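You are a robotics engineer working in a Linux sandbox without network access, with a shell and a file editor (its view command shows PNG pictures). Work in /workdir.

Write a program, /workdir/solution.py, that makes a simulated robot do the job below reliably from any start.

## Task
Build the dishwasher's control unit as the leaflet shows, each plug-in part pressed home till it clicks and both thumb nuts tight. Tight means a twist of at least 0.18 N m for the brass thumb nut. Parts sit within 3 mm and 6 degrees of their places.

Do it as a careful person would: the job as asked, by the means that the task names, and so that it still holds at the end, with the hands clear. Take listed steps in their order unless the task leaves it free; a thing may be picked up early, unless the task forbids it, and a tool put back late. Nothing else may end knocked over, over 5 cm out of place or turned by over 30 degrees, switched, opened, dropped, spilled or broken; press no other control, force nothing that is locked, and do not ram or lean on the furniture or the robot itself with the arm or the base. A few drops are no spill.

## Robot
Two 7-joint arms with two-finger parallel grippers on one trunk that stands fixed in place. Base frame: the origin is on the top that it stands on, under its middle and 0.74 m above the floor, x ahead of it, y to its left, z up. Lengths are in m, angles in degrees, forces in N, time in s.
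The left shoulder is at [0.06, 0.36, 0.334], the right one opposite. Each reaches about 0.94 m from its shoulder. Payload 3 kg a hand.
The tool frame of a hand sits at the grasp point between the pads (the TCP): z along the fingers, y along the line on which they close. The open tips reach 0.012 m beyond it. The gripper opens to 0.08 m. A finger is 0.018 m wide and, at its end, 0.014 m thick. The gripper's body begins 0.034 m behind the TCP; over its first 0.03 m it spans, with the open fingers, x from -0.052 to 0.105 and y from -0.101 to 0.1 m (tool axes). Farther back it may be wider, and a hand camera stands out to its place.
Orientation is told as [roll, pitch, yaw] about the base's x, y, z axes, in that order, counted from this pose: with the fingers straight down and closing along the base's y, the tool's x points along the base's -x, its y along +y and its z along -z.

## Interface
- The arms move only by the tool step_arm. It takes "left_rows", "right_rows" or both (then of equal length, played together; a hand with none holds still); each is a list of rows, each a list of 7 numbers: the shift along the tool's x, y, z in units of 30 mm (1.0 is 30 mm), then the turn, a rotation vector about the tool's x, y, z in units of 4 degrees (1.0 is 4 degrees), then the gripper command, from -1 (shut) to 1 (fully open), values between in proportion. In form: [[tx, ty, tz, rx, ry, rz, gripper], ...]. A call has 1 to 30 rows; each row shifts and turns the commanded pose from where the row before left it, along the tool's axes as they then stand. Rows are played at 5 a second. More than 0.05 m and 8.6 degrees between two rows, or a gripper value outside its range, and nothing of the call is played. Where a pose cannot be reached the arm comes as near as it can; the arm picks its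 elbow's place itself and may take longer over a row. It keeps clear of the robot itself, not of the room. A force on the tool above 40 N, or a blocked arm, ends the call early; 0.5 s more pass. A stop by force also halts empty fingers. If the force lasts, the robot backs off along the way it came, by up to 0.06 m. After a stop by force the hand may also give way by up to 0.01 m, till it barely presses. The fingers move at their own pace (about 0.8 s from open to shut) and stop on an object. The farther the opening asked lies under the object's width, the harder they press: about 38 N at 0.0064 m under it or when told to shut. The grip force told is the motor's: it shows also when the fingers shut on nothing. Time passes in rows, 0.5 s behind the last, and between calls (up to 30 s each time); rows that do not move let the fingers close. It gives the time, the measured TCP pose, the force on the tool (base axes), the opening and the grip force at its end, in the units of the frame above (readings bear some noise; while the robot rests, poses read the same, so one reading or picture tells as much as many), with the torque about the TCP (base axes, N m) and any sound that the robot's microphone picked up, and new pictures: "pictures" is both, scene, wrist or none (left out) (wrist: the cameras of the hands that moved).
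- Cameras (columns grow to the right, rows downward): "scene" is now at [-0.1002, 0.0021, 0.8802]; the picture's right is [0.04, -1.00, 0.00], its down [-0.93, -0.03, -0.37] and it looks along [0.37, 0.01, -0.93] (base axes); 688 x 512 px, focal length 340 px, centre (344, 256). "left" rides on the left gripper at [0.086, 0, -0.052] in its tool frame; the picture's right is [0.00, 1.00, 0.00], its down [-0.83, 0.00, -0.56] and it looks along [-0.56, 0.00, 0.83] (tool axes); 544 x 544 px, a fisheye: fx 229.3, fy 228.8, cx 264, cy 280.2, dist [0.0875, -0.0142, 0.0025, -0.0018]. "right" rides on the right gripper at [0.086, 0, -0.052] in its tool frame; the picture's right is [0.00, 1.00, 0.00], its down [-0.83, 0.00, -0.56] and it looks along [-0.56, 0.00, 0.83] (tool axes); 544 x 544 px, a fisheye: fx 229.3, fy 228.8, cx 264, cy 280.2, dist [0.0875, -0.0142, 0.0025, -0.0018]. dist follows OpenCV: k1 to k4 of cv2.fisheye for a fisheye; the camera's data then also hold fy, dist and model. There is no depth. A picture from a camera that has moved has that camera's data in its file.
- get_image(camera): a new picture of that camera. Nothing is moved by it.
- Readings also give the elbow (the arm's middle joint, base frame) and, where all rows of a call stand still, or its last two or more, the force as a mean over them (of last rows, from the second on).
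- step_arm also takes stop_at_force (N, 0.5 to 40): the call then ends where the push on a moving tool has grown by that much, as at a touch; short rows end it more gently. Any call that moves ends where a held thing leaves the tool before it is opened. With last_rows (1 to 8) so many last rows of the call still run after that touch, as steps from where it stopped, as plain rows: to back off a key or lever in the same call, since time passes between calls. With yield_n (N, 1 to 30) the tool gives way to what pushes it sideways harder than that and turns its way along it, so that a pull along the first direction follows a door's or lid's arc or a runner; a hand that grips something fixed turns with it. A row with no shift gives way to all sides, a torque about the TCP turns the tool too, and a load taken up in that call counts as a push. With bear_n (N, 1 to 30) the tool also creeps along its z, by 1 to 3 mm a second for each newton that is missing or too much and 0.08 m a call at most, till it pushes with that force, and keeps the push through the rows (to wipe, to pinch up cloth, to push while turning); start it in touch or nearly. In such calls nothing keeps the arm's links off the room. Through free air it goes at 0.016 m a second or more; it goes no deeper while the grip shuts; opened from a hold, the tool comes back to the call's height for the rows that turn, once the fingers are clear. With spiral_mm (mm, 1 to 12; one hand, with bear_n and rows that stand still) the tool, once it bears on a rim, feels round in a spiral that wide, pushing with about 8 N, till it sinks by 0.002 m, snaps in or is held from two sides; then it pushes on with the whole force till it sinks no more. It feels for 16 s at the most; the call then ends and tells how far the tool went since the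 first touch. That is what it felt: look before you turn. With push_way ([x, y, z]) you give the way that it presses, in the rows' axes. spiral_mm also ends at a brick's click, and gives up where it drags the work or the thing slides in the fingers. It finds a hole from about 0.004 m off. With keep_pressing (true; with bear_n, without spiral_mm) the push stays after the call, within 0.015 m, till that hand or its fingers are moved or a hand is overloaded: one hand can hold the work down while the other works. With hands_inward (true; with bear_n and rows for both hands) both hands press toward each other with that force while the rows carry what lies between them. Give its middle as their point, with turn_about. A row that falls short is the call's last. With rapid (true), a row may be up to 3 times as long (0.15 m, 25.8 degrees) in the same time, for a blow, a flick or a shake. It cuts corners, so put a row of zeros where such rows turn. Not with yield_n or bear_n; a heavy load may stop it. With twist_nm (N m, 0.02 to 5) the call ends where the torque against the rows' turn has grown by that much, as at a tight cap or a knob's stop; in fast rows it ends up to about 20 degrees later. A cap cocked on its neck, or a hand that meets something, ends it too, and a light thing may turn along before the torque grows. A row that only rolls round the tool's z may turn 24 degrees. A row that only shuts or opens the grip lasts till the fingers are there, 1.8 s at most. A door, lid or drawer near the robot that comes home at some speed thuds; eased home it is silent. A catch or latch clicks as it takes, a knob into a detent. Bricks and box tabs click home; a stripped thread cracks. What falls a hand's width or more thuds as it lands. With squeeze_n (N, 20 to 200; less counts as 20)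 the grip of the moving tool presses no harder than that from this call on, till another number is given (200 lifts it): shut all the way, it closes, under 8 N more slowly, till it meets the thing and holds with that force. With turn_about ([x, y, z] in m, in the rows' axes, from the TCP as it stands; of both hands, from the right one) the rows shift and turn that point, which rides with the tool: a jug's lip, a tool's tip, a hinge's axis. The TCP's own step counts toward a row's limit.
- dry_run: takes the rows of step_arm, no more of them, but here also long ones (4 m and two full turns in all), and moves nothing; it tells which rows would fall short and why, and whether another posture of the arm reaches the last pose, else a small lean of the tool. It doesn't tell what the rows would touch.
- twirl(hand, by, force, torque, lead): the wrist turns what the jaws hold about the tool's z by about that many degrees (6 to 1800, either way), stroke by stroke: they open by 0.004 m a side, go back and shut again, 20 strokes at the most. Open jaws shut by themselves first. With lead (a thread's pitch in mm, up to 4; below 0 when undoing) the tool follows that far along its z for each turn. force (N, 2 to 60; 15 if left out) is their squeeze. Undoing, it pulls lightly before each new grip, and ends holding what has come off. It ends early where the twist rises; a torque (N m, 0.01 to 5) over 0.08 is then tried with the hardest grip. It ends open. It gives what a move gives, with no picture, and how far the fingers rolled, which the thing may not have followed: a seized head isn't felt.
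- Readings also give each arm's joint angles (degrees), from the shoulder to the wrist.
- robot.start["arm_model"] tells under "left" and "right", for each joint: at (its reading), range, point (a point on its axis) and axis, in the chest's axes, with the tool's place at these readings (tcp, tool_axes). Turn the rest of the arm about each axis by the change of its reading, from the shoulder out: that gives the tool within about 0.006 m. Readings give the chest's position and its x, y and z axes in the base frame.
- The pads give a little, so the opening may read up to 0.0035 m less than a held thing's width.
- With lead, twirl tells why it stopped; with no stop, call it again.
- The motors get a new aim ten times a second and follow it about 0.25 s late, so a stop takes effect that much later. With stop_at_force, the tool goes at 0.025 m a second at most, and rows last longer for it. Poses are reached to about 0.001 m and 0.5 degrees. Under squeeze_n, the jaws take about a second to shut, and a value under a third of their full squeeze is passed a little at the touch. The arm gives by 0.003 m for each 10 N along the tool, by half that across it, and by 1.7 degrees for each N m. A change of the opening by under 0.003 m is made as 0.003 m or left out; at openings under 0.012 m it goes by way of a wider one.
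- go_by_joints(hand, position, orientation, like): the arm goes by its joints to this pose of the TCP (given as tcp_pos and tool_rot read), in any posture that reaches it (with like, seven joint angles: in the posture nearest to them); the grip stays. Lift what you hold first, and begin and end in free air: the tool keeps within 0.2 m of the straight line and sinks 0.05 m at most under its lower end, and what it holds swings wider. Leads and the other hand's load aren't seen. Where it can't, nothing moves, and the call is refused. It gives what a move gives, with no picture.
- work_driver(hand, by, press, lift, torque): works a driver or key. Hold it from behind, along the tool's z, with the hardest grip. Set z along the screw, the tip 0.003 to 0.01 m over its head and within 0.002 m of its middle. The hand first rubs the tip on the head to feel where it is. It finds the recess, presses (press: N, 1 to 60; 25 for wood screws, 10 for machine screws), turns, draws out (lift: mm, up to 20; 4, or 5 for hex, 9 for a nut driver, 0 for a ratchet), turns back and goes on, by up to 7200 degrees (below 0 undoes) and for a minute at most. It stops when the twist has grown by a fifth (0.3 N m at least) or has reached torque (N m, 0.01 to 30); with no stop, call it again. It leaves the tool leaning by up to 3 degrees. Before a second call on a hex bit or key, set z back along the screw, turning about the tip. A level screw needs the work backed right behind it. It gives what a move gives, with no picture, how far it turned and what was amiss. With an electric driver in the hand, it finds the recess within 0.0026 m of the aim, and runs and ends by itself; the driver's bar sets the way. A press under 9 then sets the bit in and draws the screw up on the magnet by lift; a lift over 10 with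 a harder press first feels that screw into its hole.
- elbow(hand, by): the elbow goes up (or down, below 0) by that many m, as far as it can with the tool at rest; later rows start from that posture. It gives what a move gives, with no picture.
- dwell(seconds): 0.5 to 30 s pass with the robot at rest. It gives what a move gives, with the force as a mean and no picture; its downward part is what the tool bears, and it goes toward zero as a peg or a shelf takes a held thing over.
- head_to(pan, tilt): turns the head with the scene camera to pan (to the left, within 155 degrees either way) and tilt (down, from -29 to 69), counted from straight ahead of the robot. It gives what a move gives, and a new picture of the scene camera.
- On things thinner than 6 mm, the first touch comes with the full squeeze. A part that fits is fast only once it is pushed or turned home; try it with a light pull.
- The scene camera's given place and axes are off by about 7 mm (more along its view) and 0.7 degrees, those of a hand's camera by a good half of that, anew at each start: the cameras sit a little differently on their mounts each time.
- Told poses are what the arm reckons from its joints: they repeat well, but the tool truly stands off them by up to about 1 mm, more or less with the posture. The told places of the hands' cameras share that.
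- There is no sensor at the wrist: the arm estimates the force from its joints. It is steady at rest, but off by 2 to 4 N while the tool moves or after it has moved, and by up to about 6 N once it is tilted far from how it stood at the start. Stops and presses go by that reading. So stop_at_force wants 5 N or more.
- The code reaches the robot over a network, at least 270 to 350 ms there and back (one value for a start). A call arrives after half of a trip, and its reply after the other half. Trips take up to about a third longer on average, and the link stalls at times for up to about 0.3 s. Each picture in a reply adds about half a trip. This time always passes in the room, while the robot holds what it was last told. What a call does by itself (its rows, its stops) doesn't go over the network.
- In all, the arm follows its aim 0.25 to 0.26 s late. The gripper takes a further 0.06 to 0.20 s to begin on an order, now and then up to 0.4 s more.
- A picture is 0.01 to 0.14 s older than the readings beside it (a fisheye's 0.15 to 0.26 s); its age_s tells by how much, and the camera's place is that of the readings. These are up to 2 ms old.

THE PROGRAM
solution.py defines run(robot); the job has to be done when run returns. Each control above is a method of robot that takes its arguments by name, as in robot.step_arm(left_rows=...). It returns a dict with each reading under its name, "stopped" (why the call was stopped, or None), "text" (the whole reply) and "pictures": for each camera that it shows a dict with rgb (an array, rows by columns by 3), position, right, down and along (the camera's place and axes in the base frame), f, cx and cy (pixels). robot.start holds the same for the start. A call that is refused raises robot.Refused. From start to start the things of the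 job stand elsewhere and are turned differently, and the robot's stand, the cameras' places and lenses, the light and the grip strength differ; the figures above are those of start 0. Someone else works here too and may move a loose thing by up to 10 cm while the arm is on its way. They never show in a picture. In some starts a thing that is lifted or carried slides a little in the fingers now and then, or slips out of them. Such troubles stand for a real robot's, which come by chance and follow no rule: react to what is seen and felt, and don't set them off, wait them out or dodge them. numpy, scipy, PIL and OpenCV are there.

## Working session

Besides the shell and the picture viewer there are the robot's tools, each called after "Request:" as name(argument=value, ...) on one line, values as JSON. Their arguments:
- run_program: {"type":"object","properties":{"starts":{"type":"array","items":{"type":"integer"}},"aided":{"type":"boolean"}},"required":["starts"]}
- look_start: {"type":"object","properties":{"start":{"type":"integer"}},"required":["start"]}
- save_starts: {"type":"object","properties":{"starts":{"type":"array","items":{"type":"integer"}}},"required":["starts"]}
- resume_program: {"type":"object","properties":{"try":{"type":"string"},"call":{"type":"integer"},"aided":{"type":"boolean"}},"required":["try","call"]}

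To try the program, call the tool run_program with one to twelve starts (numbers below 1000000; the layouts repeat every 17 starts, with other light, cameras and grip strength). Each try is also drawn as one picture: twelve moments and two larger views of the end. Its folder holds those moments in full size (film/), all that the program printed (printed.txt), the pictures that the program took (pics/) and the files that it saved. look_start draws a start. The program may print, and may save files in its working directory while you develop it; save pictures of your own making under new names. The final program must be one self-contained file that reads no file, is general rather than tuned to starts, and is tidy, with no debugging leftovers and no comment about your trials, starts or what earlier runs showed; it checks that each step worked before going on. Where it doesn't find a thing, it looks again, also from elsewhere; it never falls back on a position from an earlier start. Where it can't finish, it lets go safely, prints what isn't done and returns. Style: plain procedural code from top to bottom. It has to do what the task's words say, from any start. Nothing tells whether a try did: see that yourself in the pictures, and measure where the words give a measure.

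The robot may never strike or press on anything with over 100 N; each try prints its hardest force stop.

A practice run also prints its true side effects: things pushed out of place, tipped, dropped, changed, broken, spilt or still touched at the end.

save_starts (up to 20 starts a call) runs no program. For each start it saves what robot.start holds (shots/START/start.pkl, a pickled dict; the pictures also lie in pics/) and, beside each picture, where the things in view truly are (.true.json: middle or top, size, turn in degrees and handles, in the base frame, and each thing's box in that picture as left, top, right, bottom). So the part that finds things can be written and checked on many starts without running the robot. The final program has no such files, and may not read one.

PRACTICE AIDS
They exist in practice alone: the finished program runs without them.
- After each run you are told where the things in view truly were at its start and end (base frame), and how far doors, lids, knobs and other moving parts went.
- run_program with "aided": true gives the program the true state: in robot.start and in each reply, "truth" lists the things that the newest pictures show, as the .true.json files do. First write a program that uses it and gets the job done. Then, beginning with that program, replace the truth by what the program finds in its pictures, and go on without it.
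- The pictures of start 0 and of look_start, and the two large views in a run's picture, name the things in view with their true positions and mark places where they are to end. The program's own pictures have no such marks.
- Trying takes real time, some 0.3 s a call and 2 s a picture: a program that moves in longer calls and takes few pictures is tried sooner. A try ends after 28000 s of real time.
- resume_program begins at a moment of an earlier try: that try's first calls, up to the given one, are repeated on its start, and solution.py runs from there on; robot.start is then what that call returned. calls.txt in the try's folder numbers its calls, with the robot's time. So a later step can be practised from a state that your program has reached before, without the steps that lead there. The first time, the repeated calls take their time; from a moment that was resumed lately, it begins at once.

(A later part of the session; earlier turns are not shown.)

View /workdir/v/a.png

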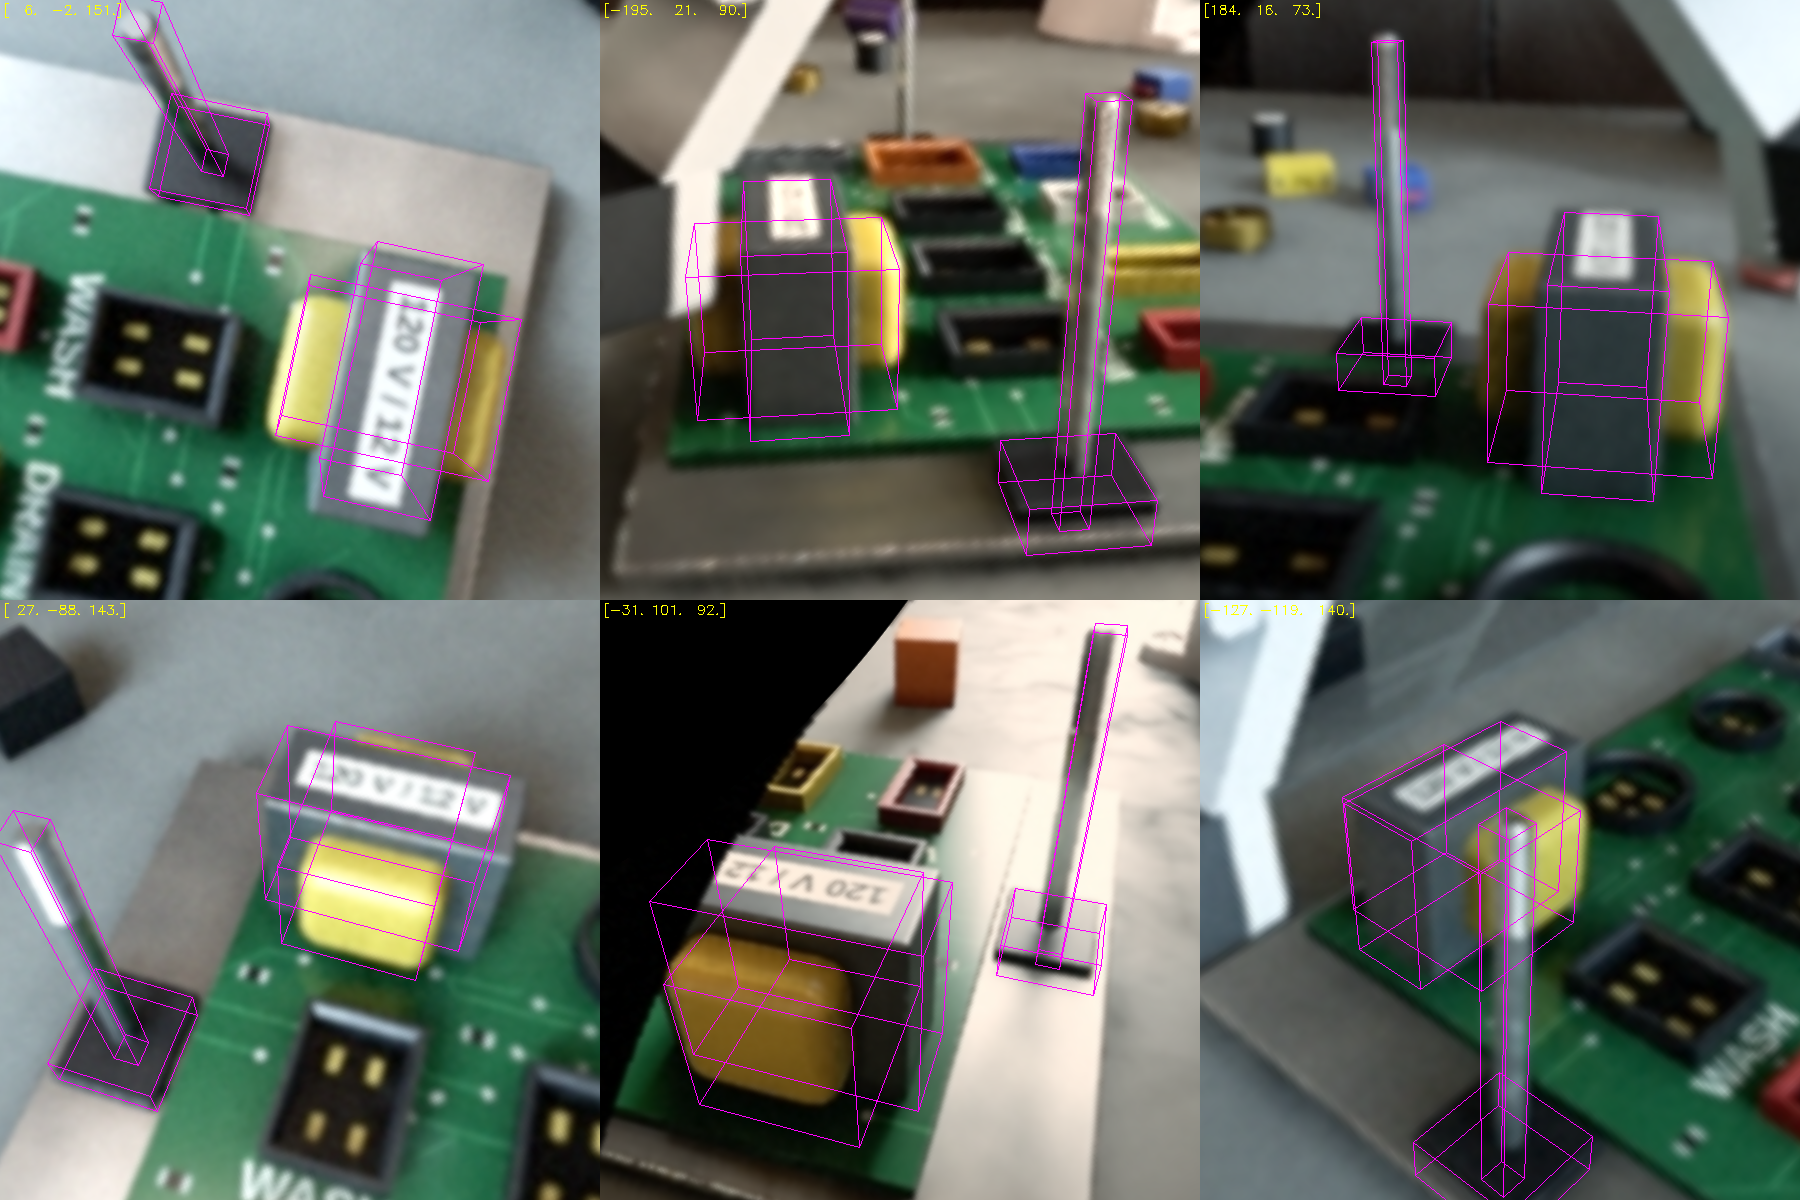

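```bash
cd /workdir && cat build.sh && wc -l src/*.py && cat src/10_geometry.py src/20_robot.py src/30_things.py
```

```text
#!/bin/bash
# ./build.sh [extra files]  -> solution.py
cd /workdir; cat src/*.py "$@" > solution.py; python3 -m py_compile solution.py
  128 src/10_geometry.py
   98 src/20_robot.py
  103 src/30_things.py
  195 src/40_motion.py
   97 src/50_pictures.py
  147 src/55_board.py
  200 src/60_parts.py
  165 src/65_looking.py
  182 src/70_planning.py
 1315 total
"""Builds the dishwasher's control unit: plug-in parts, spacers, splash guard and thumb nuts.

The hand cameras find the things by fitting their outlines. Each part is moved with grasps that a
collision model picks; parts that lie on a side are first stood up on the table.
Lengths are in m and angles in degrees. A pose is a place p and a rotation matrix R.
"""
import heapq
import itertools

import cv2
import numpy as np
from scipy.optimize import least_squares, linear_sum_assignment
from scipy.spatial.transform import Rotation

MM = 0.001
EYE = np.eye(3)
UP = np.array([0.0, 0.0, 1.0])
HANDS = ("left", "right")
OTHER = {"left": "right", "right": "left"}


# ---------------------------------------------------------------- geometry

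def turn(axis, angle):
    """Rotation matrices about the x (0), y (1) or z (2) axis."""
    a = np.radians(np.asarray(angle, float))
    i, j = (axis + 1) % 3, (axis + 2) % 3
    m = np.zeros(a.shape + (3, 3))
    m[..., axis, axis] = 1
    m[..., i, i] = m[..., j, j] = np.cos(a)
    m[..., j, i], m[..., i, j] = np.sin(a), -np.sin(a)
    return m


def spin(vector):
    return Rotation.from_rotvec(vector, degrees=True).as_matrix()


def spin_of(R):
    return Rotation.from_matrix(R).as_rotvec(degrees=True)


def norm(v):
    return np.sqrt(np.einsum("...i,...i->...", v, v))


def apply(R, v):
    return (R @ np.asarray(v, float)[..., None])[..., 0]


def heading(v):
    return np.degrees(np.arctan2(v[1], v[0]))


def lattice(*axes):
    return np.stack(np.meshgrid(*axes, indexing="ij"), -1).reshape(-1, len(axes))


def solid(centre, half=(0, 0, 0), radius=0.0, R=EYE):
    """A box with rounded surroundings, given in mm, as one row of 16 numbers."""
    return np.r_[np.multiply(centre, MM), np.multiply(half, MM), np.ravel(R), radius * MM]


def axes_of(solids):
    return solids[..., 6:15].reshape(solids.shape[:-1] + (3, 3))


def placed(solids, p, R):
    """The solids carried to one pose or to many."""
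    p, R = np.asarray(p)[..., None, :], np.asarray(R)[..., None, :, :]
    centres = p + apply(R, solids[:, :3])
    out = np.array(np.broadcast_to(solids, centres.shape[:-1] + (16,)))
    out[..., :3] = centres
    out[..., 6:15] = (R @ axes_of(solids)).reshape(R.shape[:-3] + (len(solids), 9))
    return out


def in_frames(points, solids):
    """Each point in the frame of each solid: points by solids by 3."""
    A = axes_of(solids)
    local = points @ A.transpose(1, 0, 2).reshape(3, -1)
    return local.reshape(len(points), len(solids), 3) - np.einsum("ni,nij->nj", solids[:, :3], A)


def distances(points, solids):
    """Distance from each point to each solid."""
    return norm(np.maximum(abs(in_frames(points, solids)) - solids[:, 3:6], 0)) - solids[:, 15]


def separation(a, b):
    """The widest gap along any separating axis of boxes that are paired row by row."""
    C = axes_of(a).transpose(0, 2, 1) @ axes_of(b)
    t = np.einsum("ni,nij->nj", b[:, :3] - a[:, :3], axes_of(a))
    ha, hb, D = a[:, 3:6], b[:, 3:6], abs(C)
    u, v = [1, 2, 0], [2, 0, 1]
    faces_a = abs(t) - ha - apply(D, hb)
    faces_b = abs(np.einsum("ni,nij->nj", t, C)) - hb - np.einsum("ni,nij->nj", ha, D)
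    edges = (abs(t[:, v, None] * C[:, u] - t[:, u, None] * C[:, v]) - ha[:, u, None] * D[:, v]
             - ha[:, v, None] * D[:, u] - hb[:, None, u] * D[:, :, v] - hb[:, None, v] * D[:, :, u] - 1e-5)
    edges /= np.sqrt(np.maximum(1 - C * C, 1e-6))
    return np.maximum(np.maximum(faces_a, faces_b).max(1), edges.max((1, 2))) - a[:, 15] - b[:, 15]


def clearance(movers, fixed):
    """The least gap between each set of moving solids and the fixed ones; exact only when small."""
    a = movers.reshape(-1, 16)
    size = norm(a[:, 3:6])
    gaps = distances(a[:, :3], fixed) - (size + a[:, 15])[:, None]
    i, j = np.nonzero((gaps < 0.03) & (size > 0)[:, None])
    if len(i):
        b = fixed[j]
        local = np.einsum("ni,nij->nj", b[:, :3] - a[i, :3], axes_of(a[i]))
        from_b = norm(np.maximum(abs(local) - a[i, 3:6], 0)) - norm(b[:, 3:6]) - a[i, 15] - b[:, 15]
        gaps[i, j] = np.maximum(gaps[i, j], np.maximum(from_b, separation(a[i], b)))
    return gaps.min(1, initial=1.0).reshape(movers.shape[:-1]).min(-1)


def hidden(eye, points, solids):
    """Which points lie behind or in one of the solids, seen from the eye."""
    start = in_frames(eye[None], solids)
    way = in_frames(points, solids) - start
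    way[abs(way) < 1e-9] = 1e-9
    half = solids[:, 3:6] + 0.85 * solids[:, 15:]
    t0, t1 = (-half - start) / way, (half - start) / way
    enter, leave = np.minimum(t0, t1).max(2), np.maximum(t0, t1).min(2)
    return ((enter < leave) & (enter > 0) & (enter < 1)).any(1)


# ---------------------------------------------------------------- the robot's shape and kinematics

SHOULDER = {"left": np.array([0.06, 0.36, 0.334]), "right": np.array([0.06, -0.36, 0.334])}
SIGN = {"left": np.array([-1.0, 1, -1, 1, -1, 1, -1]), "right": np.ones(7)}
LOW = np.array([-164.0, -99, -164, 6, -164, -33, -209])
HIGH = np.array([164.0, 99, 164, 174, 164, 179, 119])
UPPER_ARM = np.array([0.0825, 0, 0.316])
FOREARM = np.array([-0.0825, 0, 0.384])
WRIST = np.array([-0.088, 0, 0.207])
DOWNWARD = np.diag([-1.0, 1.0, -1.0])
CAMERA_AT = np.array([0.0865, 0, -0.052])
CAMERA_DIP = 55.7
FULL_OPENING = 0.08

# Balls round the right arm's links, by the joint that carries them; the left arm is its mirror image.
LINKS = {
    0: [solid((0, -72, 0), radius=62), solid((0, -35, -70), radius=58)],
    1: [solid((0, 72, 0), radius=62), solid((0, 30, 70), radius=60), solid((0, 0, 150), radius=62)],
    2: [solid((-75, 5, -85), radius=62), solid((0, 58, 0), radius=60)],
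    3: [solid((0, -58, 0), radius=60), solid((-70, -5, 75), radius=62)],
    4: [solid((0, 0, -235), radius=60), solid((0, 50, -165), radius=46), solid((0, 82, -90), radius=42),
        solid((0, 78, 0), radius=58)],
    5: [solid((0, 8, 0), radius=56), solid((-88, 0, -22), radius=58), solid((-88, 0, 35), radius=50)],
    6: [solid((0, 0, -125), radius=50), solid((-42, -42, -125), radius=32)],
}
MIRROR = {"left": np.r_[1, -1, np.ones(14)], "right": np.ones(16)}
PALM = np.array([
    solid((0, 0, -55), (18, 100, 20), 2.5), solid((0, 0, -85), (22, 97, 17), 2.5),
    solid((0, 0, -97), (31, 31, 9), 2), solid((-36, 0, -62), (16, 18, 16), 2),
    solid((93, 0, -64), (12, 15, 12), 2.5, turn(1, 34)), solid((56, 0, -81), (30, 5, 4), 2, turn(1, -22))])
STAND = np.array(
    [solid((0, 0, 30), (22, 22, 30), 27), solid((-5, 0, 97), (84, 19, 13), 6),
     solid((-79, 0, 500), (13, 13, 400), 8, turn(1, -11.5))]
    + [part for y in (360, -360) for part in (
        [solid((-5, y, 45), (70, 72, 30), 20), solid((60, y, 20), radius=76), solid((60, y, 75), radius=74)]
        + [solid((60, y, z), radius=63) for z in (135, 185, 235)])])
TABLE = np.array([solid((0, 0, -500), (3000, 3000, 500))])


def tool(yaw, tilt=0.0):
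    """The tool pointing down, turned by yaw; a positive tilt raises its camera side."""
    return turn(2, yaw) @ turn(1, tilt) @ DOWNWARD


def fingers(opening):
    """The fingers' solids in the tool frame."""
    y = opening / MM / 2
    return np.array([part for s in (-1, 1) for part in (
        solid((0, s * (y + 7.3), 3), (8.8, 7.3, 9), 0.3),
        solid((0, s * (y + 17), -12), (9, 3, 10), 0.5, turn(0, s * 33)),
        solid((0, s * (y + 17), -28), (10, 9, 8), 0.5))])


def frames(hand, joints):
    """Place and rotation of each link; the last is the tool's pose."""
    q = np.asarray(joints, float) * SIGN[hand]
    R = [turn(2, q[..., 0])]
    for i in range(1, 7):
        R.append(R[-1] @ turn(1 if i % 2 else 2, q[..., i]))
    shoulder = np.broadcast_to(SHOULDER[hand], q.shape[:-1] + (3,))
    elbow = shoulder + R[2] @ UPPER_ARM
    wrist = elbow + R[3] @ FOREARM
    return list(zip((shoulder, shoulder, elbow, elbow, wrist, wrist, wrist + R[5] @ WRIST), R))


def arm_solids(hand, joints, first=0):
    poses = frames(hand, joints)
    return np.concatenate([placed(LINKS[i] * MIRROR[hand], *poses[i]) for i in range(first, 7)], -2)


def postures(hand, p, R):
    """All joint angles that give this tool pose, in small steps of the last joint."""
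    q7 = np.tile(np.arange(LOW[6] + 5, HIGH[6] - 4, 2.0) * SIGN[hand][6], 4)
    wrist_side, shoulder_side = np.repeat([[1, -1, 1, -1], [1, 1, -1, -1]], len(q7) // 4, 1)
    R6 = R @ turn(2, -q7)
    v = SHOULDER[hand] - p + R6 @ WRIST
    c = (norm(v) ** 2 - UPPER_ARM @ UPPER_ARM - FOREARM @ FOREARM) / (2 * norm(UPPER_ARM) * norm(FOREARM))
    q4 = np.degrees(np.arccos(np.clip(c, -1, 1))) + heading(UPPER_ARM[::-2]) - heading(FOREARM[::-2])
    v4, v6 = -(turn(1, -q4) @ UPPER_ARM + FOREARM), np.einsum("nji,nj->ni", R6, v)
    k = v4[:, 2] / np.hypot(v6[:, 0], v6[:, 2])
    q6 = np.degrees(np.arctan2(-v6[:, 0], v6[:, 2]) + wrist_side * np.arccos(np.clip(k, -1, 1)))
    q5 = heading(v4.T) - heading(apply(turn(1, q6), v6).T)
    R3 = R6 @ turn(1, -q6) @ turn(2, -q5) @ turn(1, -q4)
    q1 = heading(shoulder_side * R3[:, :, 2].T)
    q2 = shoulder_side * np.degrees(np.arccos(np.clip(R3[:, 2, 2], -1, 1)))
    q3 = heading(shoulder_side * np.array([-R3[:, 2, 0], R3[:, 2, 1]]))
    middle = (LOW + HIGH) / 2
    q = (np.stack([q1, q2, q3, q4, q5, q6, q7], 1) * SIGN[hand] - middle + 180) % 360 - 180 + middle
    return q[(abs(c) < 1) & (abs(k) < 1) & ((q > LOW + 4) & (q < HIGH - 4)).all(1) & (q[:, 3] > 42)]


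def strain(q):
    """How awkward postures are: near a joint's limit, twisted or stretched."""
    room = np.minimum(q - LOW, HIGH - q) / [1, 1, 1, 0.6, 1, 1, 1]
    return ((np.maximum(25 - room, 0) ** 2).sum(-1) / 80 + (q[..., 2] / 70) ** 2 + (q[..., 4] / 80) ** 2
            + (q[..., 0] / 130) ** 2 + (np.maximum(75 - q[..., 3], 0) / 20) ** 2)


# ---------------------------------------------------------------- the things of the job

# What tells a part's top: the colour at the places "on" against that at "off" (mm to either side of its
# middle, "proud" of its face), weighed so that it comes to about 1 for the top and 0 for a plain face.
DISC = dict(on=(4, 5), off=(9.3,), proud=0, gain=(0.3, 0.3, 0.3), base=0)
LID = dict(on=(0, 4), off=(22, 26), proud=0, gain=(0.05, 2.05, -1.95), base=1.1)
LABEL = dict(on=(0, 2, 3.5), off=(10, 13), proud=0, gain=(1.2, 1.2, 1.2), base=0)
WHITE_PRINT = dict(on=(3, 4, 5), off=(9.5, 10.5), proud=0, gain=(0.7, 0.7, 0.7), base=0)
DARK_PRINT = dict(on=(3.5, 4.5, 5.5), off=(0, 10), proud=0, gain=(-7, 0, 0), base=0)
THIN_NUMBER = dict(on=(0.6, 1.8, 9.8), off=(5.5, 6.5), proud=0, gain=(-4, -4, 0), base=0)
BOLD_NUMBER = dict(on=(0.6, 1.8), off=(5.5, 6.5), proud=0, gain=(-5, 0, 0), base=0)
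LOOP = dict(on=(0, 2, 4), off=(13, 15), proud=6.5, gain=(2.5, -2.5, 0), base=0)

# size: the body in mm, with z along the way it is plugged in; seats: where it goes on the board, in mm;
# tint: red less green, blue less green and brightness against the table, as logarithms.
KINDS = {
    "buzzer": dict(size=(22, 22, 20), round=True, seats=[(36, 52)], mark=DISC, tint=(0.04, 0.02, -0.4)),
    "capacitor": dict(size=(28, 28, 43.6), round=True, seats=[(-18, 52)], mark=LID, tint=(0.29, 0.76, -0.45)),
    "program module": dict(size=(15.6, 42, 32), round=False, seats=[(88, 50)], mark=LABEL, tint=(0, 0.06, 0.3)),
    "small relay": dict(size=(19.6, 27.4, 26), round=False, seats=[(-76, 0), (-28, 0), (20, 0)], mark=WHITE_PRINT,
                        tint=(0.02, 0.05, -1.2)),
    "heater relay": dict(size=(28, 32, 30), round=False, seats=[(78, 0)], mark=DARK_PRINT, tint=(0.66, -0.68, -0.1)),
    "yellow fuse": dict(size=(12.6, 27.6, 24.4), round=False, seats=[(-36, -50)], mark=THIN_NUMBER,
                        tint=(0.15, -0.97, 0.3)),
    "red fuse": dict(size=(12.6, 27.6, 24.4), round=False, seats=[(-80, -50)], mark=BOLD_NUMBER,
                     tint=(1.4, -0.09, -0.5)),
    "blue jumper": dict(size=(14.8, 22.8, 21.8), round=False, seats=[(74, -50)], mark=LOOP, tint=(-0.47, 0.7, -0.3)),
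    "white jumper": dict(size=(14.8, 22.8, 21.8), round=False, seats=[(26, -50)], mark=LOOP, tint=(0.06, 0, 0.6)),
    "spacer": dict(size=(17.6, 17.6, 52), round=True, seats=[(-127, 0), (127, 0)], mark=None, tint=(0.02, 0, 0.35)),
    "guard": dict(size=(51, 12, 21), round=False, seats=[(0, 0)], mark=None, tint=(0, 0.05, -1.1)),
    "thumb nut": dict(size=(25.6, 25.6, 12.6), round=True, seats=[(-127, 0), (127, 0)], mark=None,
                      tint=(0.35, -0.68, -0.6)),
}
BOARD_TOP = 12 * MM
RIM_TOP = 20 * MM
STUD_TOP = 84 * MM
PLATE = np.array([280, 80, 3]) * MM
LEVELS = {"guard": 67 * MM, "thumb nut": 67 * MM}
BOARD = np.array([
    solid((0, 0, 5), (142, 85, 5), 1), solid((0, 0, 10), (115, 80, 9.5)),
    solid((-84, 52, 31), (24, 10, 20), 1.5), solid((-84, 52, 28), (16, 21, 16), 1),
    solid((-127, 0, 42), (0.01, 0.01, 39), 4.5), solid((127, 0, 42), (0.01, 0.01, 39), 4.5)])
LEAFLET_SLOPE = 60.0
LEAFLET_SIZE = np.array([303, 422]) * MM
LEAFLET = np.array([
    solid((78, 0, 132), (152, 211, 3), 6, turn(1, -LEAFLET_SLOPE)), solid((135, 0, 55), (55, 200, 55), 6),
    solid((100, 0, 0), (98, 210, 4), 3)])
BENCH_AIR = np.array([solid((500, 0, 130), (340, 700, 140))])

world = {}


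def size_of(kind):
    return np.array(KINDS[kind]["size"]) * MM


def shape_of(kind, margin=1.0):
    """A thing's solids about the middle of its body; the guard's body is its handle."""
    half = np.array(KINDS[kind]["size"]) / 2
    shape = [solid((0, 0, 0), half, margin)]
    if KINDS[kind]["round"]:
        shape = [solid((0, 0, 0), half * [1, 0.38, 1], margin, turn(2, yaw)) for yaw in (0, 45, 90, 135)]
    if KINDS[kind]["mark"] is LOOP:
        shape.append(solid((0, 0, half[2] + 4), (1.5, 8, 4), margin))
    if kind == "guard":
        shape.append(solid((0, 0, -half[2] - PLATE[2] / MM / 2), PLATE / MM / 2, margin))
    return np.array(shape)


def flat_pose(spot):
    """The pose of something that stands on the table at (x, y, yaw)."""
    return np.array([spot[0], spot[1], 0.0]), turn(2, spot[2])


def on_board(points):
    p, R = flat_pose(world["board"])
    return p + np.asarray(points, float) @ R.T


def furnishings():
    """The solids of the board and the leaflet; while they are unknown, all the room they may take."""
    if world["leaflet"] is None:
        return BENCH_AIR
    return np.r_[placed(LEAFLET, *flat_pose(world["leaflet"])), placed(BOARD, *flat_pose(world["board"]))]


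def seat_pose(kind, seat):
    """Where the middle of a fitted part belongs, and the board's rotation."""
    level = LEVELS.get(kind, BOARD_TOP) + size_of(kind)[2] / 2
    return on_board([seat[0] * MM, seat[1] * MM, level]), turn(2, world["board"][2])


def screens():
    """The large fixed things that may hide something from a camera."""
    return STAND if world["leaflet"] is None else np.r_[STAND, furnishings()[:2]]


def part_solids(skip=None):
    shapes = [placed(shape_of(part["kind"], part["margin"]), part["p"], part["R"]) for part in world["parts"]
              if part is not skip and part["state"] in ("loose", "fitted")]
    return np.concatenate(shapes + [np.zeros((0, 16))])
```

```bash
cd /workdir && ls src; cat src/00*.py 2>/dev/null; cat src/40_motion.py src/50_pictures.py
```

```text
10_geometry.py
20_robot.py
30_things.py
40_motion.py
50_pictures.py
55_board.py
60_parts.py
65_looking.py
70_planning.py
# ---------------------------------------------------------------- moving

PARKED = np.array([-55.0, -15, 0, 125, 0, 70, -55])


def command(control, **arguments):
    """Calls one of the robot's controls and keeps its readings."""
    reply = getattr(world["robot"], control)(**arguments)
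    world["told"].update({name: value for name, value in reply.items() if name != "pictures"})
    return reply


def joints(hand):
    return np.array(world["told"][hand + "_joint angles"])


def tcp(hand):
    told = world["told"]
    R = Rotation.from_euler("xyz", told[hand + "_tool_rot"], degrees=True).as_matrix() @ DOWNWARD
    return np.array(told[hand + "_tcp_pos"]), R


def opening(hand):
    return world["told"][hand + "_grip_width"]


def hand_solids(width, load=None):
    """The hand in the tool frame, with the part that it holds as (kind, p, R)."""
    shape = np.r_[PALM, fingers(width)]
    return shape if load is None else np.r_[shape, placed(shape_of(load[0]), load[1], load[2])]


def whole_arm(hand, q):
    return np.r_[arm_solids(hand, q), placed(hand_solids(FULL_OPENING), *frames(hand, q)[6])]


def surroundings(hand, skip=None, other=None):
    """All that this arm must keep clear of, with the other arm parked unless its joints are given."""
    arm = whole_arm(OTHER[hand], PARKED if other is None else other)
    arm[:, 15] += 0.008
    shoulder = solid(SHOULDER[hand] / MM, radius=105)
    return np.r_[TABLE, STAND, arm, [shoulder], furnishings(), part_solids(skip)]


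def stance(hand, p, R, fixed, near=None):
    """The best posture for a tool pose and its cost, or None; with near, the one next to that."""
    q = postures(hand, p, R)
    cost = strain(q) if near is None else norm(q - near) / 10
    best = np.argsort(cost)[:24 if near is None else 3]
    if not len(best):
        return None
    q, gap = q[best], clearance(arm_solids(hand, q[best], 2), fixed)
    cost = cost[best] + np.maximum(0.03 - gap, 0) * 80 + 1000 * (gap < 0.004)
    return (q[cost.argmin()], cost.min()) if cost.min() < 1000 else None


def swing_is_free(hand, qa, qb, shape, fixed):
    """Whether the arm can go straight from one posture to another by its joints."""
    q = np.linspace(qa, qb, 4 + int(abs(qb - qa).max() / 2.5))
    p, R = frames(hand, q)[6]
    line = np.linspace(p[0], p[-1], len(q))
    if norm(p - line).max() > 0.17 or p[:, 2].min() < min(p[0, 2], p[-1, 2]) - 0.035:
        return False
    gap = clearance(np.concatenate([arm_solids(hand, q, 2), placed(shape, p, R)], 1), fixed)
    wanted = np.minimum(gap[0] + 0.1 * norm(p - p[0]), gap[-1] + 0.1 * norm(p - p[-1])) - 0.002
    return bool((gap >= np.minimum(wanted, 0.018)).all())


def waypoints(hand, start, goal, shape, fixed):
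    """Postures by way of which the arm may get from start to goal."""
    stops = []
    for q in (start, goal):
        p, R = frames(hand, q)[6]
        for shift in (0.05 * UP, 0.14 * UP, -0.1 * R[:, 2], 0.3 * UP):
            found = stance(hand, p + shift, R, fixed, q)
            stops += [found[0]] if found else []
        easy = np.array([np.clip(q[0], -40, 60), -10, 0, 115, 0, 75, np.clip(q[6], -180, 90)])
        stops += [easy, (q + easy) / 2, (q + easy) / 2 + [0, -10, 0, -20, 0, 0, 0], q + [0, 0, 0, -25, 0, 0, 0]]
    middle = (start + goal) / 2
    stops += [middle, middle + [0, -15, 0, -10, 0, 0, 0], middle + [0, -30, 0, -20, 0, 0, 0]]
    stops += [[q1, -10, 0, 115, 0, 75, middle[6]] for q1 in (-30, 10, 45)]
    stops = np.clip(stops, LOW + 5, HIGH - 5)
    movers = np.concatenate([arm_solids(hand, stops, 2), placed(shape, *frames(hand, stops)[6])], 1)
    return list(stops[clearance(movers, fixed) > 0.015])


def route(hand, goal, shape, fixed, barred):
    """The quickest chain of free swings to the goal, or None."""
    start = joints(hand)

    def is_open(qa, qb):
        tried = any(abs(qa - a).max() < 4 and abs(qb - b).max() < 4 for a, b in barred)
        return not tried and swing_is_free(hand, qa, qb, shape, fixed)

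    if is_open(start, goal):
        return [goal]
    nodes = [start, goal] + waypoints(hand, start, goal, shape, fixed)
    reached, queue = set(), [(0.0, 0.0, [0])]
    while queue:
        _, spent, chain = heapq.heappop(queue)
        last = chain[-1]
        if last in reached or (last and not is_open(nodes[chain[-2]], nodes[last])):
            continue
        if last == 1:
            return [nodes[i] for i in chain[1:]]
        reached.add(last)
        for i in set(range(len(nodes))) - reached:
            total = spent + 50 + abs(nodes[i] - nodes[last]).max()
            heapq.heappush(queue, (total + abs(nodes[i] - goal).max() + 50 * (i != 1), total, chain + [i]))
    return None


def swing(hand, goal):
    """Takes the arm to a posture through free air. Tells whether it got there."""
    barred = []
    for _ in range(5):
        fixed = surroundings(hand, other=joints(OTHER[hand]))
        fixed[0, 2] += 0.04
        chain = route(hand, goal, hand_solids(opening(hand), world["load"][hand]), fixed, barred)
        if chain is None:
            return False
        for q in chain:
            p, R = frames(hand, q)[6]
            angles = Rotation.from_matrix(R @ DOWNWARD).as_euler("xyz", degrees=True)
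            before = joints(hand)
            try:
                reply = command("go_by_joints", hand=hand, position=p.tolist(), orientation=angles.tolist(),
                                like=q.tolist())
            except world["robot"].Refused:
                barred.append((before, q))
                break
            world["aim"][hand] = (p, R)
            if norm(tcp(hand)[0] - p) > 0.004:
                world["aim"][hand] = tcp(hand)
                barred.append((joints(hand), q))
                break
            if reply["stopped"] and world["load"][hand] is not None:
                return False
        else:
            return True
    return False


def park(hand):
    return abs(joints(hand) - PARKED).max() < 12 or swing(hand, PARKED)


def travel(hand, goal):
    """Parks the other arm and takes this one to a posture."""
    world["active"] = hand
    park(OTHER[hand])
    return swing(hand, goal)


def glide(hand, p=None, R=None, width=None, step=0.025, rests=0, **options):
    """Moves the tool along a straight line, with the fingers told to that width. Gives the reply."""
    p0, R0 = world["aim"][hand]
    p, R = p0 if p is None else p, R0 if R is None else R
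    if width is not None:
        world["grip"][hand] = float(np.clip(2 * width / FULL_OPENING - 1, -1, 1))
    twist = spin_of(R0.T @ R)
    n = int(np.clip(np.ceil(max(norm(p - p0) / step, norm(twist) / 6)), 1, 30 - rests))
    rows = [[*((R0 @ spin(twist * i / n)).T @ (p - p0) / n / 0.03), *(twist / n / 4), world["grip"][hand]]
            for i in range(n)] + [[0] * 6 + [world["grip"][hand]]] * rests
    reply = command("step_arm", **{hand + "_rows": np.array(rows, float).tolist()}, **options)
    arrived = not reply["stopped"] and "bear_n" not in options and norm(tcp(hand)[0] - p) < 0.003
    world["aim"][hand] = (p, R) if arrived else tcp(hand)
    return reply


def viewpoint(target, distances_, dips, yaws, hands=HANDS, liking=None):
    """A hand and posture from which a camera sees the target well, or None."""
    options = []
    for hand in hands:
        fixed = surroundings(hand)
        views = lattice(distances_, dips, yaws)
        R = tool(views[:, 2], views[:, 1] - CAMERA_DIP)
        eyes = target - views[:, :1] * apply(turn(2, views[:, 2]) @ turn(1, views[:, 1]), [1, 0, 0])
        p = eyes - R @ CAMERA_AT
        shape = hand_solids(FULL_OPENING, world["load"][hand])
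        free = clearance(placed(shape, p, R), fixed) > 0.015
        cost = (views[:, 0] - distances_[0]) * 30 + abs(views[:, 1] - dips[0]) / 12
        cost = cost + (0 if liking is None else liking(eyes)) + (hand != world["active"])
        bound = np.inf
        for i in np.flatnonzero(free)[np.argsort(cost[free])]:
            if cost[i] > bound:
                break
            found = stance(hand, p[i], R[i], fixed)
            if found and not hidden(eyes[i], target[None] + 0.012 * UP, screens())[0]:
                total = cost[i] + found[1] / 2 + abs(found[0] - joints(hand)).max() / 90
                options.append((total, len(options), hand, found[0]))
                bound = min(bound, total - 0.5)
    return [option[2:] for option in sorted(options)]


# ---------------------------------------------------------------- pictures

LENS_RADIUS = 262
MASK_STEP = 4


def take_picture(hand):
    """A picture of a hand's camera, with the robot's shape at that moment."""
    shot = world["robot"].get_image(camera=hand)["pictures"][hand]
    return picture_from(shot, hand, {side: joints(side) for side in HANDS}, opening(hand))


def picture_from(shot, hand, postures_, width):
    u, _, vt = np.linalg.svd(np.array([shot["right"], shot["down"], shot["along"]]).T)
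    arms = np.r_[arm_solids(hand, postures_[hand])[:-5], whole_arm(OTHER[hand], postures_[OTHER[hand]])]
    own = placed(np.r_[PALM[:2], fingers(width)], *frames(hand, postures_[hand])[6])
    light = np.log(cv2.GaussianBlur(np.asarray(shot["rgb"], np.float32), (0, 0), 0.6) + 8)
    return dict(hand=hand, place=np.array(shot["position"]), axes=u @ vt, light=light, robot=np.r_[arms, own],
                focus=np.array([shot["f"], shot["fy"]]), centre=np.array([shot["cx"], shot["cy"]]),
                lens=np.r_[shot["dist"][::-1], 1.0])


def camera(picture, mount=None):
    """The camera's place and axes, corrected for how it sits on its mount (mm and degrees)."""
    mount = world["mount"][picture["hand"]] if mount is None else mount
    return picture["place"] + picture["axes"] @ mount[:3] * MM, picture["axes"] @ spin(mount[3:])


def project(picture, points, mount=None):
    eye, axes = camera(picture, mount)
    v = (points - eye) @ axes
    r = np.hypot(v[..., 0], v[..., 1]) + 1e-12
    angle = np.minimum(np.arctan2(r, v[..., 2]), 1.6)
    scale = angle * np.polyval(picture["lens"], angle * angle) / r
    return picture["centre"] + picture["focus"] * v[..., :2] * scale[..., None]


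def sample(image, pixels):
    """The image's values at pixels given in an array of any shape."""
    flat = pixels.reshape(-1, 2).astype(np.float32)
    rows = np.resize(flat, (len(flat) // 512 + 1, 512, 2))
    values = cv2.remap(image, rows, None, cv2.INTER_LINEAR).reshape((-1,) + image.shape[2:])
    return values[:len(flat)].reshape(pixels.shape[:-1] + image.shape[2:])


def open_view(picture):
    """An image that is 1 where neither the robot nor the leaflet hides the table."""
    if picture.get("screens") != len(screens()):
        height, width = picture["light"].shape[:2]
        pixels = lattice(np.arange(1.5, height, MASK_STEP), np.arange(1.5, width, MASK_STEP))[:, ::-1]
        v = (pixels - picture["centre"]) / picture["focus"]
        angles = np.linspace(0, 1.6, 200)
        angle = np.interp(norm(v), angles * np.polyval(picture["lens"], angles * angles), angles)
        eye, axes = camera(picture)
        rays = np.c_[v * (np.sin(angle) / norm(v))[:, None], np.cos(angle)] @ axes.T
        ends = eye + rays * ((eye[2] - 0.005) / np.maximum(-rays[:, 2], 0.1))[:, None]
        free = ~hidden(eye, ends, np.r_[picture["robot"], screens()])
        free &= norm(pixels - np.array([width, height]) / 2) < LENS_RADIUS
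        free = cv2.erode(free.reshape(height // MASK_STEP, -1).astype(np.float32), np.ones((3, 3)))
        picture.update(open=cv2.resize(free, (width, height)), screens=len(screens()))
    return picture["open"]


def sees(picture, points):
    return sample(open_view(picture), project(picture, points)) > 0.5


def blur(image, sigma):
    return cv2.GaussianBlur(image, (0, 0), sigma)


def weighted_median(values, weights):
    """Along the first axis."""
    order = values.argsort(0)
    total = np.take_along_axis(np.broadcast_to(weights, values.shape), order, 0).cumsum(0)
    middle = (total < total[-1] / 2).sum(0, keepdims=True)
    return np.take_along_axis(values, np.take_along_axis(order, middle, 0), 0)[0]


def best_of(score, start, steps, rounds):
    """Climbs from start to the best nearby values, in steps that shrink."""
    offsets = lattice(*[[0, -1, 1] if step else [0] for step in steps]) * steps
    best, shrunk = np.array(start, float), 0
    for _ in range(4 * rounds):
        scores = score(best + offsets / 2 ** shrunk)
        best = best + offsets[scores.argmax()] / 2 ** shrunk
        shrunk += scores.argmax() == 0
        if shrunk == rounds:
            break
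    return best, scores.max()


def spread(spots, points):
    """Points of a thing's own frame in the base frame, for each of its spots (x, y, yaw)."""
    return points @ turn(2, spots[:, 2]).transpose(0, 2, 1) + (spots * [1, 1, 0])[:, None]
```

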